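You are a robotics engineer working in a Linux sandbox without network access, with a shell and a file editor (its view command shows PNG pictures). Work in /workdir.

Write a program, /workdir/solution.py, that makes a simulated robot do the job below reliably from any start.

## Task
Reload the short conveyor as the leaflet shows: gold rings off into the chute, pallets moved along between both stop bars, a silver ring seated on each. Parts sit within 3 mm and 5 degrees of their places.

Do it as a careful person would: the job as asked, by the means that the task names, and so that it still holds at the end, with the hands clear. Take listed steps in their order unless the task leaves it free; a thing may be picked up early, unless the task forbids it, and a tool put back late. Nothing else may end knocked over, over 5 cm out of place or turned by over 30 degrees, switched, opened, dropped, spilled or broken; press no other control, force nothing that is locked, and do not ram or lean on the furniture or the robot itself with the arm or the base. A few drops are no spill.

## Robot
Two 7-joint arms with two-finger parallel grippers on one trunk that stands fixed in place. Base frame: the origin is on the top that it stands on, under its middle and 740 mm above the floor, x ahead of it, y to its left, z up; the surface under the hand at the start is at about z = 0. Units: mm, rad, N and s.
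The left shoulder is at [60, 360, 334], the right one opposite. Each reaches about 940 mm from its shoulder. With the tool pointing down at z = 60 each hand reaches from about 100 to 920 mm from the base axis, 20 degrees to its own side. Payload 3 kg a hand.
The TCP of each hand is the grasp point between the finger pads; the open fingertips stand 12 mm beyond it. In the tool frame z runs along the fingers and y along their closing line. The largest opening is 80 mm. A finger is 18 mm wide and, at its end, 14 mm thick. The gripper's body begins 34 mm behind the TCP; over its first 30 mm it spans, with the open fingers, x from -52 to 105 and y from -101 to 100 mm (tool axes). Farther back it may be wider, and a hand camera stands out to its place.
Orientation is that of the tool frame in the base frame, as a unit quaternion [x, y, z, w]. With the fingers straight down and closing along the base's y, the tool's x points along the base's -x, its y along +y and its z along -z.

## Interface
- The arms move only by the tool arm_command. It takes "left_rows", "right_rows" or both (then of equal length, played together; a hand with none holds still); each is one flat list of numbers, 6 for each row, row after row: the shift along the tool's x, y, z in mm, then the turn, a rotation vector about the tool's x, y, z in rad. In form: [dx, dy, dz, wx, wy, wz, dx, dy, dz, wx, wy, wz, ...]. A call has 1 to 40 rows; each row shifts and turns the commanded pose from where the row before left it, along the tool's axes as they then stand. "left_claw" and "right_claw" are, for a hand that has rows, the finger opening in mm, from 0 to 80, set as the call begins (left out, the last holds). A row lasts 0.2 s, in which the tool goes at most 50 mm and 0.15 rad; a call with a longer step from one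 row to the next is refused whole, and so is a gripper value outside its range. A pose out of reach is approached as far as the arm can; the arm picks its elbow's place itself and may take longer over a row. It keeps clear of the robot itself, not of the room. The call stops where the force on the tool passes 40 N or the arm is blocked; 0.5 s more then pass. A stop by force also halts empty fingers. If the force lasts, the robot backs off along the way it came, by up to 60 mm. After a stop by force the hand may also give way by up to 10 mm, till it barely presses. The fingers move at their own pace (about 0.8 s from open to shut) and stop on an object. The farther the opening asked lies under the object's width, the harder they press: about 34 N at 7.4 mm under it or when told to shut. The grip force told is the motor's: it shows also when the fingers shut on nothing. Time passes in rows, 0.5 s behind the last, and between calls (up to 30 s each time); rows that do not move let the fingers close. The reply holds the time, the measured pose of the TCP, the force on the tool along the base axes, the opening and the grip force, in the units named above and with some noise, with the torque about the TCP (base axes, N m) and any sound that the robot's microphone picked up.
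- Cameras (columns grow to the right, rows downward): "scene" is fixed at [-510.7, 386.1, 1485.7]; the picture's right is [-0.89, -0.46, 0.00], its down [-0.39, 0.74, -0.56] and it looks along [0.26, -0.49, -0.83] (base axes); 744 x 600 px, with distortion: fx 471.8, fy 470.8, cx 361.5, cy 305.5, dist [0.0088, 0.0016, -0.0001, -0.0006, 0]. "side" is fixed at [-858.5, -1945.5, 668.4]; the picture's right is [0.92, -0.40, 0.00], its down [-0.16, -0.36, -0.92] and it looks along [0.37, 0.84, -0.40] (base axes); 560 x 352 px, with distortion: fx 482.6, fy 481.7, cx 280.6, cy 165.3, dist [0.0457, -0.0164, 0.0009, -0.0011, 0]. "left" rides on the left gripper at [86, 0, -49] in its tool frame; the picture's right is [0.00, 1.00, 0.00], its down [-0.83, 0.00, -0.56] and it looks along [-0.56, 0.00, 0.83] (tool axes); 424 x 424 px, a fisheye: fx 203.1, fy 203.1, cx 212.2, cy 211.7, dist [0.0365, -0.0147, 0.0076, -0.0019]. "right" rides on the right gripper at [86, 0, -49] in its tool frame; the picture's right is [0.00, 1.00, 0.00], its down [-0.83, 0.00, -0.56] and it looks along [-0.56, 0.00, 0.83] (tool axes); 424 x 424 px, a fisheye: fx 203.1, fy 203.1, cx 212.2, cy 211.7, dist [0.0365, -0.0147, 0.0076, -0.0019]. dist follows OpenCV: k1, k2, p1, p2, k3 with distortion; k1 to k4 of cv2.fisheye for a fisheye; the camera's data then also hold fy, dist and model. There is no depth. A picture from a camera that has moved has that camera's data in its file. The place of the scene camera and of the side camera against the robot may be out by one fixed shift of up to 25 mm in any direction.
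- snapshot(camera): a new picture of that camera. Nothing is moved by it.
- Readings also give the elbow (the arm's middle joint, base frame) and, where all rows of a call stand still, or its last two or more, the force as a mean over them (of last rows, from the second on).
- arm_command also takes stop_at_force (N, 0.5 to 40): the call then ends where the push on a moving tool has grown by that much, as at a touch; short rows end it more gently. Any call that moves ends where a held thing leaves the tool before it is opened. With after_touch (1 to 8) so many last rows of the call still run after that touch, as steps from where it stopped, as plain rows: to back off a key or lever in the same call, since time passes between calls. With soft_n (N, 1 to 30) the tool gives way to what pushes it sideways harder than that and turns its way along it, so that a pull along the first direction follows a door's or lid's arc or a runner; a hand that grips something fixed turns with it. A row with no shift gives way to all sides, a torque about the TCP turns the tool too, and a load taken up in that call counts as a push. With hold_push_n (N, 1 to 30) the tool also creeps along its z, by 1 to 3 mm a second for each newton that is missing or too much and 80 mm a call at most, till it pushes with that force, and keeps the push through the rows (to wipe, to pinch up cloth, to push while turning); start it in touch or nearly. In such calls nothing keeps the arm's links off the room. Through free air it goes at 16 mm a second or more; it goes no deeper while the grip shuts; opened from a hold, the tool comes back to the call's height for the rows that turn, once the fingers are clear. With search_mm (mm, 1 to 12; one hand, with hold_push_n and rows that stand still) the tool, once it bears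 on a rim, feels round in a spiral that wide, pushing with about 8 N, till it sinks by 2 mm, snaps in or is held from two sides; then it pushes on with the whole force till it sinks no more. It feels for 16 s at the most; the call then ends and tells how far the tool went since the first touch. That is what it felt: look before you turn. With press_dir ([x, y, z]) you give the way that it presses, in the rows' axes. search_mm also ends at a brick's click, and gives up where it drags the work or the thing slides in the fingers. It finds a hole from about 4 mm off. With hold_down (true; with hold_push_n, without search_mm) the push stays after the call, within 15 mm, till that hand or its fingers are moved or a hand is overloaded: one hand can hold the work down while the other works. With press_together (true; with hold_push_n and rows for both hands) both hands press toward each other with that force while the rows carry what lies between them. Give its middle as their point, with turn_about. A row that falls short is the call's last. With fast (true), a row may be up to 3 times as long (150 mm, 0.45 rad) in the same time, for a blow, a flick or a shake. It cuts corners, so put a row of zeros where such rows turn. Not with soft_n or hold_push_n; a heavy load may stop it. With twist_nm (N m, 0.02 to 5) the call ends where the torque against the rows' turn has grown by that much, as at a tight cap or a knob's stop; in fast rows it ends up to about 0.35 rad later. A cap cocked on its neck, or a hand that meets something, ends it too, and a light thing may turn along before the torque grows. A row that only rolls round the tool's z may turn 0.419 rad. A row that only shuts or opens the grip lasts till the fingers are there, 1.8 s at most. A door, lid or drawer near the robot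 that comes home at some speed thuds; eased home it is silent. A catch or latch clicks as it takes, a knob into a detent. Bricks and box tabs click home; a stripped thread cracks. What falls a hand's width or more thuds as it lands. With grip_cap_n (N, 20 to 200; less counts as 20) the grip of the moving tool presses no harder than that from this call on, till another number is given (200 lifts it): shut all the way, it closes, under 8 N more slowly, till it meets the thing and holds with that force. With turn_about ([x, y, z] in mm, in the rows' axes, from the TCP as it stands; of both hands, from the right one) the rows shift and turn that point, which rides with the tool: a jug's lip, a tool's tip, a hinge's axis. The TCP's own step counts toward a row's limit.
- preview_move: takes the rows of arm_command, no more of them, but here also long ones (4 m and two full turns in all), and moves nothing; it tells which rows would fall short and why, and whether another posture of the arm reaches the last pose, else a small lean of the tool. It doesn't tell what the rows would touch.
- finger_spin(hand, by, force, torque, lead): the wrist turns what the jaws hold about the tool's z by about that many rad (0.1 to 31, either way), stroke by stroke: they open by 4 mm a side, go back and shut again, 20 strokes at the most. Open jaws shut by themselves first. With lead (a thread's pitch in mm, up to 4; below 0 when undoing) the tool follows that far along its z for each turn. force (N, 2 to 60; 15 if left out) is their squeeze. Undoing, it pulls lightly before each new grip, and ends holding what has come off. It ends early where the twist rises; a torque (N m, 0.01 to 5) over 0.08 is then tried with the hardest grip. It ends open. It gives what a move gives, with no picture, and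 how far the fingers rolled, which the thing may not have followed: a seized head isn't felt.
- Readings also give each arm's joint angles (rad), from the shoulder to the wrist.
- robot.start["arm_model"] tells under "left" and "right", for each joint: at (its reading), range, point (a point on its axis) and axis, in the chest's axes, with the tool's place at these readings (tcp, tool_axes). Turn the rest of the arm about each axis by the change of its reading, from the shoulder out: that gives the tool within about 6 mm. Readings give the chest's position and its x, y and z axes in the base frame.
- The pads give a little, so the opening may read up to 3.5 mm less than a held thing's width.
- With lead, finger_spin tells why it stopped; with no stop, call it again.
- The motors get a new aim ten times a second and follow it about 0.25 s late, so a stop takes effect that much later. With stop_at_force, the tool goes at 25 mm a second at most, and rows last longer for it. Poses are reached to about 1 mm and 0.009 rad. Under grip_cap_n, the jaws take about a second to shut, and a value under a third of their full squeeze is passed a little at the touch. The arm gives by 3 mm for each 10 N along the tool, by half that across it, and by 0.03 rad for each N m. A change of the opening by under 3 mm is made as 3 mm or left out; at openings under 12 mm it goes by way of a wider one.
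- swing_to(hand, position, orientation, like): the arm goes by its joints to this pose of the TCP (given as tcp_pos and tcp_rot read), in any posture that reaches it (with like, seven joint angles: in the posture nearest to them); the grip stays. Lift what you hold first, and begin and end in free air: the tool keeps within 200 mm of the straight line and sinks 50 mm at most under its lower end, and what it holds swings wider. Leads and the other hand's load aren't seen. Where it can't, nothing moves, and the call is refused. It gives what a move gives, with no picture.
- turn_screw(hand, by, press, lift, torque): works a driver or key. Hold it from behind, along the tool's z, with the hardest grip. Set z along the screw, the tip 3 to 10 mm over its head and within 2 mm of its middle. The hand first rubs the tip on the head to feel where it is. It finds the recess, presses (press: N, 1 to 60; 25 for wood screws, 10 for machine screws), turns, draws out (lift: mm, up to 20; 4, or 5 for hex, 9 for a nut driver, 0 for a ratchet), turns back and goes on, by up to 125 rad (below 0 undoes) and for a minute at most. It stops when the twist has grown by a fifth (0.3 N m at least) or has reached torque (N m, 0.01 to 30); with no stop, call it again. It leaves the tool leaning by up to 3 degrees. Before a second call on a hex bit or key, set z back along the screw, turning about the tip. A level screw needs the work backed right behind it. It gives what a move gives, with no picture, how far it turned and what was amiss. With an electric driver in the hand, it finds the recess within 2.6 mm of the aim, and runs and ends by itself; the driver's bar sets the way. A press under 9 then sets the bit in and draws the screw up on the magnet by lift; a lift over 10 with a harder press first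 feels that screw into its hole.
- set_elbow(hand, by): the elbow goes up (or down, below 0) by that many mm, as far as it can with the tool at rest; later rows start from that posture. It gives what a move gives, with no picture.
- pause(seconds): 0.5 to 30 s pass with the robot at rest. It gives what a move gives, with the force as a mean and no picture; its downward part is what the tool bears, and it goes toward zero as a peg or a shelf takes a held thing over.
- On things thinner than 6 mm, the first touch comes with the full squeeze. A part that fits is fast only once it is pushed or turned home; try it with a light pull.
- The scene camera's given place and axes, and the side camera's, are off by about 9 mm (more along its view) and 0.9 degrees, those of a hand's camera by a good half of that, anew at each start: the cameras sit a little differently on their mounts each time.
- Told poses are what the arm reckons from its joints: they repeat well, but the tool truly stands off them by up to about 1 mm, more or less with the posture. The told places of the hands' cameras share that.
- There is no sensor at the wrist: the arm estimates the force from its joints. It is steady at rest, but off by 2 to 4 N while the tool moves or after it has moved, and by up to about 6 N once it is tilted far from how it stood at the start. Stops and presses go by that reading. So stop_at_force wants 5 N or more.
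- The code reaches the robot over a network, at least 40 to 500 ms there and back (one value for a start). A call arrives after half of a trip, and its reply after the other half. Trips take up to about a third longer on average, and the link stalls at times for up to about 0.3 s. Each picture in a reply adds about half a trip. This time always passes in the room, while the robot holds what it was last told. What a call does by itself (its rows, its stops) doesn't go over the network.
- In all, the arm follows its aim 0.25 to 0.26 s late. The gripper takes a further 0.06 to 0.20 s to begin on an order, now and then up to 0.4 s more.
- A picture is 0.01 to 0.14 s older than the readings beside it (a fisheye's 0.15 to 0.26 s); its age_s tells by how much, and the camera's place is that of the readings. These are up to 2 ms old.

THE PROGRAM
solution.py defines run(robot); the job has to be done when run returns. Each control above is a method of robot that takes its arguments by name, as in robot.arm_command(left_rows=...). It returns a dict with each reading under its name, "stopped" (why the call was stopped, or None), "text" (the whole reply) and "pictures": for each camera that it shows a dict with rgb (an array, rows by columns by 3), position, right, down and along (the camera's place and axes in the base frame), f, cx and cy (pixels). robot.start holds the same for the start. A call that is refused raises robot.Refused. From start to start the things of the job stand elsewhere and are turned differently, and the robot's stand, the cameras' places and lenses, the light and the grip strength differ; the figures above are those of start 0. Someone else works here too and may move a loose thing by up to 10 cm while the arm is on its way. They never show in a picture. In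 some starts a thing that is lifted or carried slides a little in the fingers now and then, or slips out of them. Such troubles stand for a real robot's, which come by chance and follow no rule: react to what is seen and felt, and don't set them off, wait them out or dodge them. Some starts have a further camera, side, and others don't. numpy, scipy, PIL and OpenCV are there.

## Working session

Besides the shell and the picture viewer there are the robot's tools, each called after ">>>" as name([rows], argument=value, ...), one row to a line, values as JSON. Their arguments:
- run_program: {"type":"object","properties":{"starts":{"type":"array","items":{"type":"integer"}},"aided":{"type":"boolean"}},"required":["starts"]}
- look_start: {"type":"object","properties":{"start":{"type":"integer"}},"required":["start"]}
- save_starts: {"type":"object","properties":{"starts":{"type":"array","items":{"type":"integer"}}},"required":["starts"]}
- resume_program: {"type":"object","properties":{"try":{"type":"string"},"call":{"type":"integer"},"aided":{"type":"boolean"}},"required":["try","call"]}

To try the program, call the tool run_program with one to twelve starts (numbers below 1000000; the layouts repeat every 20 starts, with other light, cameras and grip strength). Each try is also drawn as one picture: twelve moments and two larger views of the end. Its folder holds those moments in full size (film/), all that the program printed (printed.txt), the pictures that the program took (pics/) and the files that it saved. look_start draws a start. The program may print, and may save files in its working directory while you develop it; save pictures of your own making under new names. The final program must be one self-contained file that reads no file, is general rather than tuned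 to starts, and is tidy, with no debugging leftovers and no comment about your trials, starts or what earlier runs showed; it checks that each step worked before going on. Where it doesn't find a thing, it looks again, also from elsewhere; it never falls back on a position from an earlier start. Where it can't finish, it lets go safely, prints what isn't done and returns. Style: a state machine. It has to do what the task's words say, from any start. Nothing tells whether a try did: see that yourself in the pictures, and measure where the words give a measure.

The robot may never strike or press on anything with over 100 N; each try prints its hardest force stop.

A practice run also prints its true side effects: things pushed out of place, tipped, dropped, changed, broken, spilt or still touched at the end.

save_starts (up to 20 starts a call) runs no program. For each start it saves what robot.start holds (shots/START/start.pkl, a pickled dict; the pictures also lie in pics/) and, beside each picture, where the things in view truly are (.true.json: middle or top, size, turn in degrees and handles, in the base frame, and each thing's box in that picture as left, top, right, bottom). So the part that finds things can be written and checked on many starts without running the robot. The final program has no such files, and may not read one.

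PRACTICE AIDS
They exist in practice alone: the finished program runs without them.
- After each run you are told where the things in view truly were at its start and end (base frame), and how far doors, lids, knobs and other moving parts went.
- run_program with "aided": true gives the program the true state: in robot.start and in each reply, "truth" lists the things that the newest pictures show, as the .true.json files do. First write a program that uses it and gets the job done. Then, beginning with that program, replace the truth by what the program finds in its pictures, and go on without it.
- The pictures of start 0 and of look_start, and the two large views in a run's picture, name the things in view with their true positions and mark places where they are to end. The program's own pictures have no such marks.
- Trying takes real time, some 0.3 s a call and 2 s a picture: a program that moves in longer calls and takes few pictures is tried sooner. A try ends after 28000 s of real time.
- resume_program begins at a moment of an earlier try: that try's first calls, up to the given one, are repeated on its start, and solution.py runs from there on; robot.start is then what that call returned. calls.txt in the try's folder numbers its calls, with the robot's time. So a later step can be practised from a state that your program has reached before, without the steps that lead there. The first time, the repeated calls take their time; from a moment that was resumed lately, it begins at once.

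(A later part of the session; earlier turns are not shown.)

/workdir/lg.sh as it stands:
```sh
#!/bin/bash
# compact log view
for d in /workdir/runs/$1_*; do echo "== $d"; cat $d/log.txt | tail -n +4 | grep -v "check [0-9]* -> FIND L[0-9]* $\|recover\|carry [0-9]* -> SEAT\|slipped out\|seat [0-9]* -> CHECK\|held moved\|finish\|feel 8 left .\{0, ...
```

```bash
cd /workdir && cat dbg.py; ./lg.sh 026 | sed -n '/start110/,/start115/p'
```

```text
# ---- development logging (not part of the final program) ----
import pickle as _pickle
_print=print
def print(*a):
    with open('log.txt','a') as f: _print(*a,file=f)
    if not str(a[0]).startswith(('[','   ')): _print(*a)
np.set_printoptions(linewidth=200, precision=1, suppress=True)
_n=[0]; _truth=[None]; _job=[None]
_look=Arm.look
def _look2(self):
    self.readings.update(self.robot.pause(seconds=0.5))
    r=self.robot.snapshot(camera=self.side); picture=r["pictures"][self.side]
    _truth[0]=r.get('truth'); _n[0]+=1
    j=_job[0]
    _pickle.dump(dict(pic=picture,tool=(self.tool.pos,self.tool.rot),opening=self.opening,mount=self.mount,truth=_truth[0],
        belt=self.belt and (self.belt.pos,self.belt.rot),state=_st[0],step=j.index),open(f'look_{_n[0]:03d}_{self.side}_{_st[0]}.pkl','wb'))
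    return View(picture,self.tool,self.opening,self.mount)
Arm.look=_look2
_st=['']
def _err(kind,pose):
    T=[t for t in (_truth[0] or []) if kind in t['name']]
    if not T: return ''
    t=min(T,key=lambda t:np.linalg.norm(np.array(t['centre'])-pose.pos))
    top=np.array(t['centre'])+[0,0,{'pallet':3,'gold':11,'silver':11}.get(kind,18)]
    return f'ERR {pose.pos-top} tt {t["tilt"]}'
def _wrap(name):
    f=getattr(Reload,name)
    def g(self):
        _job[0]=self; _st[0]=name; i=self.index; t0=self.arm.readings['time']
        try: r=f(self)
        except Exception as e:
            print(f'[{t0:.0f}] {name} {i} EXC {type(e).__name__} {e} tool {self.arm.tool.pos} w {self.arm.opening} look {_n[0]}'); raise
        x=''
        if name=='calibrate' and r is State.FIND_CHUTE: x=' '.join(f'{a.side} {a.mount[:3]} {a.belt.pos} {a.belt.yaw:.2f}' for a in self.arms.values())
        if name=='find_chute' and self.chute: x=f'{self.chute.apply(CHUTE_TOP)-CHUTE_TOP} {self.chute.yaw:.2f}'
        if name in('find','grasp','turn_up','flip') and self.part is not None: x=f'{self.part.kind} {self.arm.belt.local(self.part.pose.pos)} tilt {self.part.pose.tilt:.0f} yaw {self.part.pose.yaw:.0f} roll {self.part.roll} {_err(self.part.kind,self.part.pose)}'
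        if name=='grasp': x+=f' tcp-top {self.arm.tool.pos-self.part.pose.pos} w {self.arm.opening}'
        if name=='check' and _last[0] is not None: x=f'miss {self.goal.local(_last[0].pose.pos)} tilt {_last[0].pose.tilt:.1f} {_err(_last[0].kind,_last[0].pose)}'
        print(f'[{t0:.0f}] {name} {i} -> {r.name} L{_n[0]} {x}')
        return r
    setattr(Reload,name,g)
for _s in State:
    if _s is not State.END: _wrap(_s.name.lower())
_last=[None]; _nearest=nearest
def nearest(parts,place,within):
    _last[0]=_nearest(parts,place,within); return _last[0]
_held=Reload.held_part
def _held2(self,view):
    old=view.tool@self.in_hand; p=_held(self,view)
    print(f'      held moved {p.pos-old.pos} tilt {p.tilt:.1f} over goal {p.pos-self.goal.pos} {_err(self.part.kind,p)} w {self.arm.opening}'); return p
Reload.held_part=_held2
_feel=Arm.feel
def _feel2(self,goal,force):
    r=_feel(self,goal,force)
    if self.readings['stopped'] or r>1.5: print(f'      feel {force} left {self.tool.pos-goal.pos} F {self.readings[self.side+"_force"]} {"stop" if self.readings["stopped"] else ""}')
    return r
Arm.feel=_feel2
_press=Arm.press
def _press2(self,rows,**o):
    a=self.tool.pos; _press(self,rows,**o); print(f'      press {o} moved {self.tool.pos-a} F {self.readings[self.side+"_force"]}')
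Arm.press=_press2
_reaches=Arm.reaches
def _reaches2(self,*p):
    r=_reaches(self,*p)
    if not r: print('      unreachable',self.side,p[-1].pos,round(wrap(p[-1].yaw+180,360)))
    return r
Arm.reaches=_reaches2
== /workdir/runs/026_start110
[70] find 0 -> GRASP L20 gold [ -0.5 334.6 108.1] tilt 0 yaw 0 roll 0 
[85] grasp 0 -> CARRY L21 gold [ -0.9 334.6 108. ] tilt 0 yaw 0 roll 0 tcp-top [ 0.1 -0.1 1.7] w 56.5
[110] check 0 -> FIND L23 miss [ 1.9 -0.5 -0.9] tilt 0.0 
[112] find 0 -> GRASP L27 gold [124. 336.3 71.6] tilt 0 yaw -0 roll 0 
 feel 12 left [-0.4 -0.2 1.1] F [-1.3, -0.5, 0.5] stop
[126] grasp 0 -> CARRY L28 gold [123.8 336.1 70.6] tilt 0 yaw 60 roll 0 tcp-top [-0.4 -0.2 4.8] w 57.2
[158] check 0 -> CHECK L30 miss [-0.8 0.3 -0.9] tilt 0.0 
[162] find 1 -> GRASP L35 gold [ -0.4 224.5 108.1] tilt 0 yaw 1 roll 0 
[176] grasp 1 -> CARRY L36 gold [ -0.9 224.6 108. ] tilt 0 yaw 1 roll 0 tcp-top [ 0.3 -0. 1.6] w 56.5
[202] check 1 -> CHECK L38 miss [-0.2 -1.1 -0.6] tilt 0.0 
[207] find 2 -> GRASP L43 gold [ -0.2 114.7 108.1] tilt 0 yaw -0 roll 0 
[221] grasp 2 -> CARRY L44 gold [ -0.6 114.5 108.1] tilt 0 yaw -0 roll 0 tcp-top [-0.1 -0.4 0.9] w 56.5
[232] carry 2 EXC Slipped tool [306.2 174.7 134.1] w 25.6 look 44
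[243] find 2 -> GRASP L49 gold [ -0.4 114.1 108.1] tilt 0 yaw -0 roll 0 
[257] grasp 2 -> CARRY L50 gold [ -0.7 114.3 108.3] tilt 0 yaw -0 roll 0 tcp-top [ 0.2 -0.2 1.3] w 56.5
[282] check 2 -> CHECK L52 miss [ 0.4 0.2 -0.3] tilt 0.0 
[293] find 3 -> GRASP L57 red [160.3 58. 42.2] tilt 0 yaw -0 roll 0 
[306] grasp 3 -> CARRY L58 red [160.3 58.1 41.8] tilt 0 yaw -0 roll 0 tcp-top [-0.1 0.5 -1.9] w 15.8
 feel 8 left [0.1 0.2 2. ] F [0.2, 2.3, 1.0] stop
[338] check 3 -> CHECK L60 miss [ 0.4 -0. -0.9] tilt 0.0 
[348] find 4 -> GRASP L63 pallet [ -0.2 334.7 74. ] tilt 0 yaw -0 roll 0 
[355] grasp 4 -> SLIDE L64 pallet [ -0.2 334.7 74.3] tilt 0 yaw -0 roll 0 tcp-top [-0.4 -0.2 30.6] w 22.0
[367] slide 4 -> CHECK L64 
[378] check 4 -> CHECK L65 miss [-0.1 0.2 0. ] tilt 0.0 
[380] check 5 -> FIND L66 miss [1.8 5.2 0. ] tilt 0.0 
[388] find 5 -> GRASP L67 pallet [ 2. -279.5 74. ] tilt 0 yaw 0 roll 0 
[390] grasp 5 -> SLIDE L68 pallet [ 2.1 -279.6 73.4] tilt 0 yaw 0 roll 0 tcp-top [ 0. -0.3 29.5] w 22.0
[399] slide 5 -> CHECK L68 
[402] check 5 -> CHECK L69 miss [-0.3 -0.4 0. ] tilt 0.0 
[405] check 6 -> FIND L70 miss [1.1 4.8 0. ] tilt 0.0 
[407] find 6 -> GRASP L71 pallet [ 1.2 -175.5 74. ] tilt 0 yaw 0 roll 0 
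[409] grasp 6 -> SLIDE L72 pallet [ 1.3 -175.5 73.5] tilt 0 yaw 0 roll 0 tcp-top [ 0.4 0. 30.1] w 22.0
[419] slide 6 -> CHECK L72 
[424] check 6 -> CHECK L73 miss [ 0. -0.3 0. ] tilt 0.0 
[426] check 7 -> FIND L74 miss [0.2 4.8 0. ] tilt 0.0 
[429] find 7 -> GRASP L75 pallet [ 0.1 -71.3 74. ] tilt 0 yaw 0 roll 0 
[431] grasp 7 -> SLIDE L76 pallet [ 0.2 -71.3 73.2] tilt 0 yaw 0 roll 0 tcp-top [ 0.1 -0.4 30.3] w 22.0
[441] slide 7 -> CHECK L76 
[446] check 7 -> CHECK L77 miss [-0.2 -1.1 0. ] tilt 0.0 
[450] find 8 -> GRASP L82 yellow [160.1 2.1 42. ] tilt 0 yaw -0 roll 0 
[462] grasp 8 -> CARRY L83 yellow [160.3 2.3 41.6] tilt 0 yaw -0 roll 0 tcp-top [ 0.2 -0.5 1.9] w 15.8
[491] check 8 -> CHECK L86 miss [ 1.1 0.5 -1. ] tilt 0.0 
[497] find 9 -> GRASP L91 silver [ 162.2 -277.9 25.1] tilt 0 yaw -0 roll 0 
[510] grasp 9 -> CARRY L92 silver [ 162.1 -277.9 24.2] tilt 0 yaw -0 roll 0 tcp-top [0.2 0.2 0.6] w 56.5
[542] check 9 -> CHECK L95 miss [-0.9 0. 0. ] tilt 0.0 
[547] find 10 -> GRASP L100 silver [ 161.8 -188.2 24.6] tilt 0 yaw -0 roll 0 
[558] grasp 10 -> CARRY L101 silver [ 161.7 -188.2 23.7] tilt 0 yaw -0 roll 0 tcp-top [0.4 0.4 2.1] w 56.5
[571] carry 10 EXC Slipped tool [ 468.5 -128.2 61.8] w 28.4 look 101
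[583] find 10 -> GRASP L106 silver [ 161.6 -188.2 24.6] tilt 0 yaw -0 roll 0 
[597] grasp 10 -> CARRY L107 silver [ 161.3 -188.3 23.9] tilt 0 yaw -0 roll 0 tcp-top [0.2 0.2 2.2] w 56.5
[625] check 10 -> CHECK L110 miss [-0.9 -0.2 -0.1] tilt 0.0 
[630] find 11 -> GRASP L115 silver [ 163.1 -391.1 24.3] tilt 0 yaw 0 roll 0 
[643] grasp 11 -> CARRY L116 silver [ 162.7 -391.1 24.3] tilt 0 yaw 0 roll 0 tcp-top [-0.2 -0.3 1.9] w 56.5
[674] check 11 -> CHECK L119 miss [-0.8 -0.1 0.4] tilt 0.0 
[676] check 0 -> CHECK L120 miss [-0.6 0.3 -1.2] tilt 0.0 
[685] check 1 -> CHECK L121 miss [ 0.1 -0.9 -0.5] tilt 0.0 
[688] check 2 -> CHECK L122 miss [ 0.3 0. -0.6] tilt 0.0 
[690] check 3 -> CHECK L123 miss [ 0.5 0. -0.9] tilt 0.0 
[698] check 4 -> CHECK L124 miss [ 0. -5.4 0. ] tilt 0.0 
[706] check 5 -> CHECK L125 miss [-0.1 -0.4 0. ] tilt 0.0 
[715] check 6 -> CHECK L126 miss [-0.3 -0.8 0. ] tilt 0.0 
[717] check 7 -> CHECK L127 miss [ 0.4 -0.7 0. ] tilt 0.0 
[720] check 8 -> CHECK L128 miss [ 0.9 0.5 -0.9] tilt 0.0 
[722] check 9 -> CHECK L129 miss [-0.9 -0.1 -1.1] tilt 0.0 
[726] check 10 -> CHECK L130 miss [-0.9 -0.2 -0.3] tilt 0.0 
[728] check 11 -> FINISH L131 miss [-0.8 0.1 0.7] tilt 0.0 
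The conveyor is reloaded.
== /workdir/runs/026_start115
```

```bash
cd /workdir && ls runs/026_start110 | grep -v look_; grep -n -i "stop\|force" runs/026_start110/calls.txt | head -30; head -20 runs/026_start110/calls.txt; cat runs/026_start110/printed.txt
```

```text
calls.txt
film
film.png
log.txt
pics
printed.txt
solution.py
1 1.2 s arm_command
2 2.8 s arm_command
3 4.4 s arm_command
4 7.8 s arm_command
5 7.9 s preview_move
6 9.1 s arm_command
7 11.1 s arm_command
8 12.2 s pause
9 12.3 s snapshot
10 12.6 s preview_move
11 14.2 s arm_command
12 15.3 s pause
13 15.4 s snapshot
14 15.5 s preview_move
15 17.7 s arm_command
16 18.9 s pause
17 19.0 s snapshot
18 19.1 s preview_move
19 21.3 s arm_command
20 22.4 s pause
gold ring 3 into the chute: the part slipped out
silver ring onto pallet 2: the part slipped out
The conveyor is reloaded.
```

```bash
cd /workdir && ./lg.sh 026 | sed -n '/start102/,/start110/p'
```

```text
== /workdir/runs/026_start102
[76] find 0 -> GRASP L20 gold [ -0.1 334.2 108.5] tilt 0 yaw -0 roll 0 
[92] grasp 0 -> CARRY L21 gold [ -0.7 334.4 107.9] tilt 0 yaw -0 roll 0 tcp-top [ 0.2 -0.7 1.7] w 56.4
[125] check 0 -> CHECK L23 miss [ 1.2 -0.8 -0.3] tilt 0.0 
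[130] find 1 -> GRASP L28 gold [ -0.1 224.4 108.4] tilt 0 yaw 0 roll 0 
[146] grasp 1 -> CARRY L29 gold [ -0.5 224.5 107.9] tilt 0 yaw 0 roll 0 tcp-top [ 0.3 -0.7 2. ] w 56.4
[178] check 1 -> CHECK L31 miss [ 0.5 -0.9 -0.4] tilt 0.0 
[183] find 2 -> GRASP L36 gold [ -0. 114.6 108.2] tilt 0 yaw -0 roll 0 
[199] grasp 2 -> CARRY L37 gold [ -0.3 114.7 108. ] tilt 0 yaw -0 roll 0 tcp-top [0.4 0.4 1.8] w 56.4
[231] check 2 -> CHECK L39 miss [ 0.6 0.2 -0.3] tilt 0.0 
[243] find 3 -> GRASP L44 red [159.9 58.2 42. ] tilt 0 yaw -0 roll 0 
[257] grasp 3 -> CARRY L45 red [159.9 58. 41.6] tilt 0 yaw -0 roll 0 tcp-top [-0.3 -0.2 -2.7] w 15.8
 feel 8 left [ 0.2 0.4 10.1] F [1.5, 0.2, -2.8] stop
 press {'soft_n': 2} moved [ 0.1 0.7 -9.9] F [-0.3, -0.2, 5.5]
[299] check 3 -> CHECK L49 miss [ 0.2 0.1 -0.7] tilt 0.0 
[311] find 4 -> GRASP L52 pallet [ 0.2 333.9 74. ] tilt 0 yaw -0 roll 0 
[319] grasp 4 -> SLIDE L53 pallet [ 0.2 333.9 74. ] tilt 0 yaw -0 roll 0 tcp-top [ 0.1 0.5 29.3] w 21.7
[331] slide 4 -> CHECK L53 
[346] check 4 -> CHECK L54 miss [-0. 1.6 0. ] tilt 0.0 
[349] check 5 -> FIND L55 miss [0.6 4.5 0. ] tilt 0.0 
[358] find 5 -> GRASP L56 pallet [ 0.5 -280.4 74. ] tilt 0 yaw 0 roll 0 
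[360] grasp 5 -> SLIDE L57 pallet [ 0.5 -280.4 73.5] tilt 0 yaw 0 roll 0 tcp-top [ 1.1 -0.2 29. ] w 21.7
[374] slide 5 -> CHECK L57 
[378] check 5 -> CHECK L58 miss [-0.1 0. 0. ] tilt 0.0 
[381] check 6 -> FIND L59 miss [0. 4.2 0. ] tilt 0.0 
[384] find 6 -> GRASP L60 pallet [ -0.1 -176.1 74. ] tilt 0 yaw -0 roll 0 
[386] grasp 6 -> SLIDE L61 pallet [ -0.1 -176.1 73.4] tilt 0 yaw -0 roll 0 tcp-top [-0.5 0.2 29.8] w 21.7
[398] slide 6 -> CHECK L61 
[403] check 6 -> CHECK L62 miss [ 0.4 -0.3 0. ] tilt 0.0 
[406] check 7 -> FIND L63 miss [0.1 5.6 0. ] tilt 0.0 
[409] find 7 -> GRASP L64 pallet [ 0. -70.4 74. ] tilt 0 yaw -0 roll 0 
[411] grasp 7 -> SLIDE L65 pallet [ -0. -70.4 73.4] tilt 0 yaw -0 roll 0 tcp-top [-0.6 -0.4 28.9] w 21.7
[424] slide 7 -> CHECK L65 
[428] check 7 -> CHECK L66 miss [ 0.3 -0.6 0. ] tilt 0.0 
[433] find 8 -> GRASP L71 yellow [159.9 2.1 42.1] tilt 0 yaw -0 roll 0 
[446] grasp 8 -> CARRY L72 yellow [160.1 2.1 41.8] tilt 0 yaw -0 roll 0 tcp-top [0.3 0. 2. ] w 15.5
 feel 8 left [0.1 0.7 4.7] F [1.4, 1.3, -3.2] stop
 press {'soft_n': 2} moved [-0.1 0.2 -5.3] F [2.2, 0.3, 8.2]
[488] check 8 -> CHECK L77 miss [ 0.7 0.5 -0.9] tilt 0.0 
[496] find 9 -> GRASP L82 silver [ 161.1 -296.4 25.4] tilt 0 yaw -0 roll 0 
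[512] grasp 9 -> CARRY L83 silver [ 161.1 -296.5 23.9] tilt 0 yaw -0 roll 0 tcp-top [0.3 0. 2. ] w 57.0
 feel 8 left [-0.4 -0.3 2. ] F [2.0, 1.0, -4.0] stop
[541] check 9 -> CHECK L86 miss [-0.7 -0.2 0.8] tilt 0.0 
[546] find 10 -> GRASP L91 silver [ 156.9 -206.7 25.1] tilt 0 yaw -0 roll 0 
[562] grasp 10 -> CARRY L92 silver [ 156.7 -206.7 24.2] tilt 0 yaw -0 roll 0 tcp-top [ 0.6 -0.6 1.9] w 56.7
[597] check 10 -> CHECK L95 miss [-0.8 -0. -0.8] tilt 0.0 
[604] find 11 -> GRASP L101 silver [ 165.6 -392.3 25.1] tilt 0 yaw 0 roll 0 
[622] grasp 11 -> CARRY L102 silver [ 165.3 -392.1 24.7] tilt 0 yaw 0 roll 0 tcp-top [0.2 0.3 1.6] w 57.0
[661] check 11 -> CHECK L105 miss [-0.7 -0. -0.1] tilt 0.0 
[664] check 0 -> CHECK L106 miss [ 1.2 -1. -0.2] tilt 0.0 
[674] check 1 -> CHECK L107 miss [ 0.3 -1.1 0.2] tilt 0.0 
[677] check 2 -> CHECK L108 miss [ 0.6 0.3 -0.5] tilt 0.0 
[680] check 3 -> CHECK L109 miss [ 0.4 -0.2 -0.9] tilt 0.0 
[689] check 4 -> CHECK L110 miss [ 0.5 -5.1 0. ] tilt 0.0 
[698] check 5 -> CHECK L111 miss [-0.2 -0.5 0. ] tilt 0.0 
[707] check 6 -> CHECK L112 miss [ 1.8 -0.5 0. ] tilt 0.0 
[711] check 7 -> CHECK L113 miss [ 0.4 -0.7 0. ] tilt 0.0 
[714] check 8 -> CHECK L114 miss [ 0.7 0.8 -0.7] tilt 0.0 
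[717] check 9 -> CHECK L115 miss [-0.7 -0.3 0.2] tilt 0.0 
[720] check 10 -> CHECK L116 miss [-0.9 0.1 -0.6] tilt 0.0 
[724] check 11 -> FINISH L117 miss [-0.6 0.1 0.5] tilt 0.0 
The conveyor is reloaded.
== /workdir/runs/026_start107
[83] find 0 -> GRASP L20 gold [ -0.5 334.7 108.3] tilt 0 yaw 0 roll 0 
[100] grasp 0 -> CARRY L21 gold [ -1. 334.7 108.4] tilt 0 yaw 0 roll 0 tcp-top [-0.2 -0.5 1.5] w 56.6
 feel 8 left [ 0.5 0.2 -0.2] F [1.0, 1.0, -2.8] stop
[135] check 0 -> CHECK L23 miss [0.1 1.6 0.3] tilt 0.0 
[140] find 1 -> GRASP L28 gold [ -0.3 224.6 108.4] tilt 0 yaw -0 roll 0 
[157] grasp 1 -> CARRY L29 gold [ -0.6 224.5 108.4] tilt 0 yaw -0 roll 0 tcp-top [0.2 0. 2. ] w 56.6
[190] check 1 -> CHECK L31 miss [-0.9 -0. 0.1] tilt 0.0 
[196] find 2 -> GRASP L36 gold [ -0.2 114.6 108. ] tilt 0 yaw -1 roll 0 
[212] grasp 2 -> CARRY L37 gold [ -0.4 114.5 108.7] tilt 0 yaw -1 roll 0 tcp-top [-0.1 -0.4 1.6] w 56.6
[244] check 2 -> CHECK L39 miss [0.3 0.8 0.5] tilt 0.0 
[256] find 3 -> GRASP L44 red [160.2 57.6 41.6] tilt 0 yaw -0 roll 0 
[272] grasp 3 -> CARRY L45 red [160.2 57.7 41.7] tilt 0 yaw -0 roll 0 tcp-top [-0.2 -0.7 -2. ] w 15.8
 feel 8 left [ 0.1 -0.5 12.3] F [-2.7, 2.1, -0.4] stop
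 press {'soft_n': 2} moved [ 0.7 -1. -10.5] F [-4.5, 2.2, 10.5]
[315] check 3 -> CHECK L49 miss [ 1. 0. -0.6] tilt 0.0 
[327] find 4 -> GRASP L52 pallet [ -0.5 334.7 74. ] tilt 0 yaw 0 roll 0 
[335] grasp 4 -> SLIDE L53 pallet [ -0.3 334.6 74.2] tilt 0 yaw 0 roll 0 tcp-top [-0. 0.1 28.5] w 22.0
[348] slide 4 -> CHECK L53 
[360] check 4 -> CHECK L54 miss [0.3 0.2 0. ] tilt 0.0 
[362] check 5 -> FIND L55 miss [0.5 4.6 0. ] tilt 0.0 
[373] find 5 -> GRASP L56 pallet [ 0.3 -280.1 74. ] tilt 0 yaw -0 roll 0 
[376] grasp 5 -> SLIDE L57 pallet [ 0.2 -280.1 73.8] tilt 0 yaw -0 roll 0 tcp-top [-0.2 -0.1 30.1] w 21.8
[387] slide 5 -> CHECK L57 
[392] check 5 -> CHECK L58 miss [0.1 0.7 0. ] tilt 0.0 
[395] check 6 -> FIND L59 miss [0. 6.5 0. ] tilt 0.0 
[399] find 6 -> GRASP L60 pallet [ 0.2 -174. 74. ] tilt 0 yaw -0 roll 0 
[401] grasp 6 -> SLIDE L61 pallet [ 0.2 -173.9 73.8] tilt 0 yaw -0 roll 0 tcp-top [ 0.4 0.2 30.1] w 21.8
[411] slide 6 -> CHECK L61 
[418] check 6 -> FIND L62 miss [0.9 2. 0. ] tilt 0.0 
[421] find 6 -> GRASP L63 pallet [ 0.7 -178.5 74. ] tilt 0 yaw -0 roll 0 
[424] grasp 6 -> SLIDE L64 pallet [ 0.8 -178.4 73.9] tilt 0 yaw -0 roll 0 tcp-top [-0.2 -0.4 29.3] w 22.0
[436] slide 6 -> CHECK L64 
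[442] check 6 -> CHECK L65 miss [0.3 1.3 0. ] tilt 0.0 
[445] check 7 -> FIND L66 miss [0.2 8.6 0. ] tilt 0.0 
[449] find 7 -> GRASP L67 pallet [ 0.3 -67.6 74. ] tilt 0 yaw -0 roll 0 
[451] grasp 7 -> SLIDE L68 pallet [ 0.3 -67.5 73.6] tilt 0 yaw -0 roll 0 tcp-top [-0.1 0.1 29.9] w 21.8
[462] slide 7 -> CHECK L68 
[469] check 7 -> FIND L69 miss [-0.4 1.3 0. ] tilt 0.0 
[472] find 7 -> GRASP L70 pallet [ -0.3 -74.9 74. ] tilt 0 yaw -0 roll 0 
[475] grasp 7 -> SLIDE L71 pallet [ -0.3 -74.9 73.7] tilt 0 yaw -0 roll 0 tcp-top [-0.1 -0.3 29.9] w 21.8
[486] slide 7 -> CHECK L71 
[490] check 7 -> CHECK L72 miss [0. 1.5 0. ] tilt 0.0 
[496] find 8 -> GRASP L77 yellow [160.2 1.7 41.7] tilt 0 yaw -0 roll 0 
[510] grasp 8 -> CARRY L78 yellow [160.1 1.8 41.5] tilt 0 yaw -0 roll 0 tcp-top [ 0.3 -0.6 1.4] w 15.7
 feel 8 left [-0.1 -0.5 4.1] F [-2.2, 1.5, -1.6] stop
 press {'soft_n': 2} moved [ 0.2 -0.1 -4.4] F [-3.3, 0.1, 9.7]
[548] check 8 -> CHECK L83 miss [ 0.6 0.5 -0.5] tilt 0.0 
[554] find 9 -> GRASP L88 silver [ 156.2 -259.5 25.4] tilt 0 yaw -0 roll 0 
[571] grasp 9 -> CARRY L89 silver [ 156. -259.4 24.5] tilt 0 yaw -0 roll 0 tcp-top [-0.2 0.1 1.2] w 57.5
[607] check 9 -> CHECK L92 miss [-0.6 0.1 0.9] tilt 0.0 
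[612] find 10 -> GRASP L97 silver [ 166.3 -170. 25.1] tilt 0 yaw 1 roll 0 
[628] grasp 10 -> CARRY L98 silver [ 165.9 -169.9 24.8] tilt 0 yaw 1 roll 0 tcp-top [0.3 0.1 1.5] w 57.5
 feel 8 left [0. 0.3 2. ] F [-2.8, 2.7, -2.6] stop
[662] check 10 -> CHECK L101 miss [-0.4 0.1 0.8] tilt 0.0 
[669] find 11 -> GRASP L106 silver [ 146.1 -348.7 24.9] tilt 0 yaw -0 roll 0 
[686] grasp 11 -> CARRY L107 silver [ 145.8 -348.6 24.4] tilt 0 yaw -0 roll 0 tcp-top [-0.4 -0.1 2.1] w 57.4
[721] check 11 -> CHECK L110 miss [-0.4 0.2 1.6] tilt 0.0 
[725] check 0 -> CHECK L111 miss [ 0. 1.1 -0.2] tilt 0.0 
[736] check 1 -> CHECK L112 miss [-0.8 -0.2 0.3] tilt 0.0 
[738] check 2 -> CHECK L113 miss [0.2 0.3 0.5] tilt 0.0 
[741] check 3 -> CHECK L114 miss [ 0.7 -0.2 -0.5] tilt 0.0 
[751] check 4 -> CHECK L115 miss [ 0.5 -0.4 0. ] tilt 0.0 
[760] check 5 -> CHECK L116 miss [0.1 1.9 0. ] tilt 0.0 
[770] check 6 -> FIND L117 miss [0.6 2.7 0. ] tilt 0.0 
[774] find 6 -> GRASP L118 pallet [ 0.7 -177.4 74. ] tilt 0 yaw -0 roll 0 
[777] grasp 6 -> SLIDE L119 silver [ -0.3 -177.2 108. ] tilt 0 yaw -0 roll 0 tcp-top [ 0.1 -0.7 1.1] w 57.5
[788] slide 6 -> CHECK L119 
[793] check 6 -> CHECK L120 miss [-0.3 1.3 0. ] tilt 0.0 
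[795] check 7 -> FIND L121 miss [0.5 3.9 0. ] tilt 0.0 
[798] find 7 -> GRASP L122 pallet [ 0.7 -72.4 74. ] tilt 0 yaw -0 roll 0 
[801] grasp 7 -> SLIDE L123 silver [ -0.2 -72.1 108.5] tilt 0 yaw -0 roll 0 tcp-top [ 0.7 -1.4 0.8] w 57.5
 feel 20 left [-0.7 2.7 0.1] F [-0.9, 5.2, -0.2] 
[814] slide 7 -> CHECK L123 
[820] check 7 -> CHECK L124 miss [0.2 0.3 0. ] tilt 0.0 
[822] check 8 -> CHECK L125 miss [ 0.9 0.8 -0.6] tilt 0.0 
[825] check 9 -> CHECK L126 miss [-0.6 0.2 0.7] tilt 0.0 
[829] check 10 -> CHECK L127 miss [-0.7 -0.1 0.5] tilt 0.0 
[832] check 11 -> CHECK L128 miss [-0.4 -0.1 1.8] tilt 0.0 
[836] check 0 -> CHECK L129 miss [-0. 1.4 -0.5] tilt 0.0 
[846] check 1 -> CHECK L130 miss [-0.9 -0. 0.1] tilt 0.0 
[849] check 2 -> CHECK L131 miss [0.5 0.7 0.3] tilt 0.0 
[852] check 3 -> CHECK L132 miss [ 0.9 -0. -0.8] tilt 0.0 
[862] check 4 -> CHECK L133 miss [-0.1 -3.9 0. ] tilt 0.0 
[870] check 5 -> CHECK L134 miss [0.3 0.9 0. ] tilt 0.0 
[880] check 6 -> CHECK L135 miss [-0.4 0.7 0. ] tilt 0.0 
[883] check 7 -> CHECK L136 miss [0.1 0.4 0. ] tilt 0.0 
[886] check 8 -> CHECK L137 miss [ 0.7 0.8 -0.6] tilt 0.0 
[889] check 9 -> CHECK L138 miss [-0.7 0.2 0.5] tilt 0.0 
[893] check 10 -> CHECK L139 miss [-0.6 -0.1 -0.3] tilt 0.0 
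[896] check 11 -> FINISH L140 miss [-0.6 -0.1 1. ] tilt 0.0 
The conveyor is reloaded.
== /workdir/runs/026_start110
```

```bash
cd /workdir && grep -n "stop\|EXC\|recover\|press" runs/026_start110/log.txt; awk 'NR>1{d=$2-p; if (d>6) print $0, d} {p=$2}' runs/026_start110/calls.txt | head -30
```

```text
12:      feel 12 left [-0.4 -0.2  1.1] F [-1.3, -0.5, 0.5] stop
28:[232] carry 2 EXC Slipped  tool [306.2 174.7 134.1] w 25.6 look 44
30:[234] recover 2 -> CHECK L44 
43:      feel 8 left [0.1 0.2 2. ] F [0.2, 2.3, 1.0] stop
80:      feel 8 left [-0.3  0.2  2.1] F [0.7, 2.2, -2.5] stop
86:[571] carry 10 EXC Slipped  tool [ 468.5 -128.2   61.8] w 28.4 look 101
88:[573] recover 10 -> CHECK L101 
104:      feel 8 left [0.  0.5 1.7] F [0.1, 0.4, -2.4] stop
```

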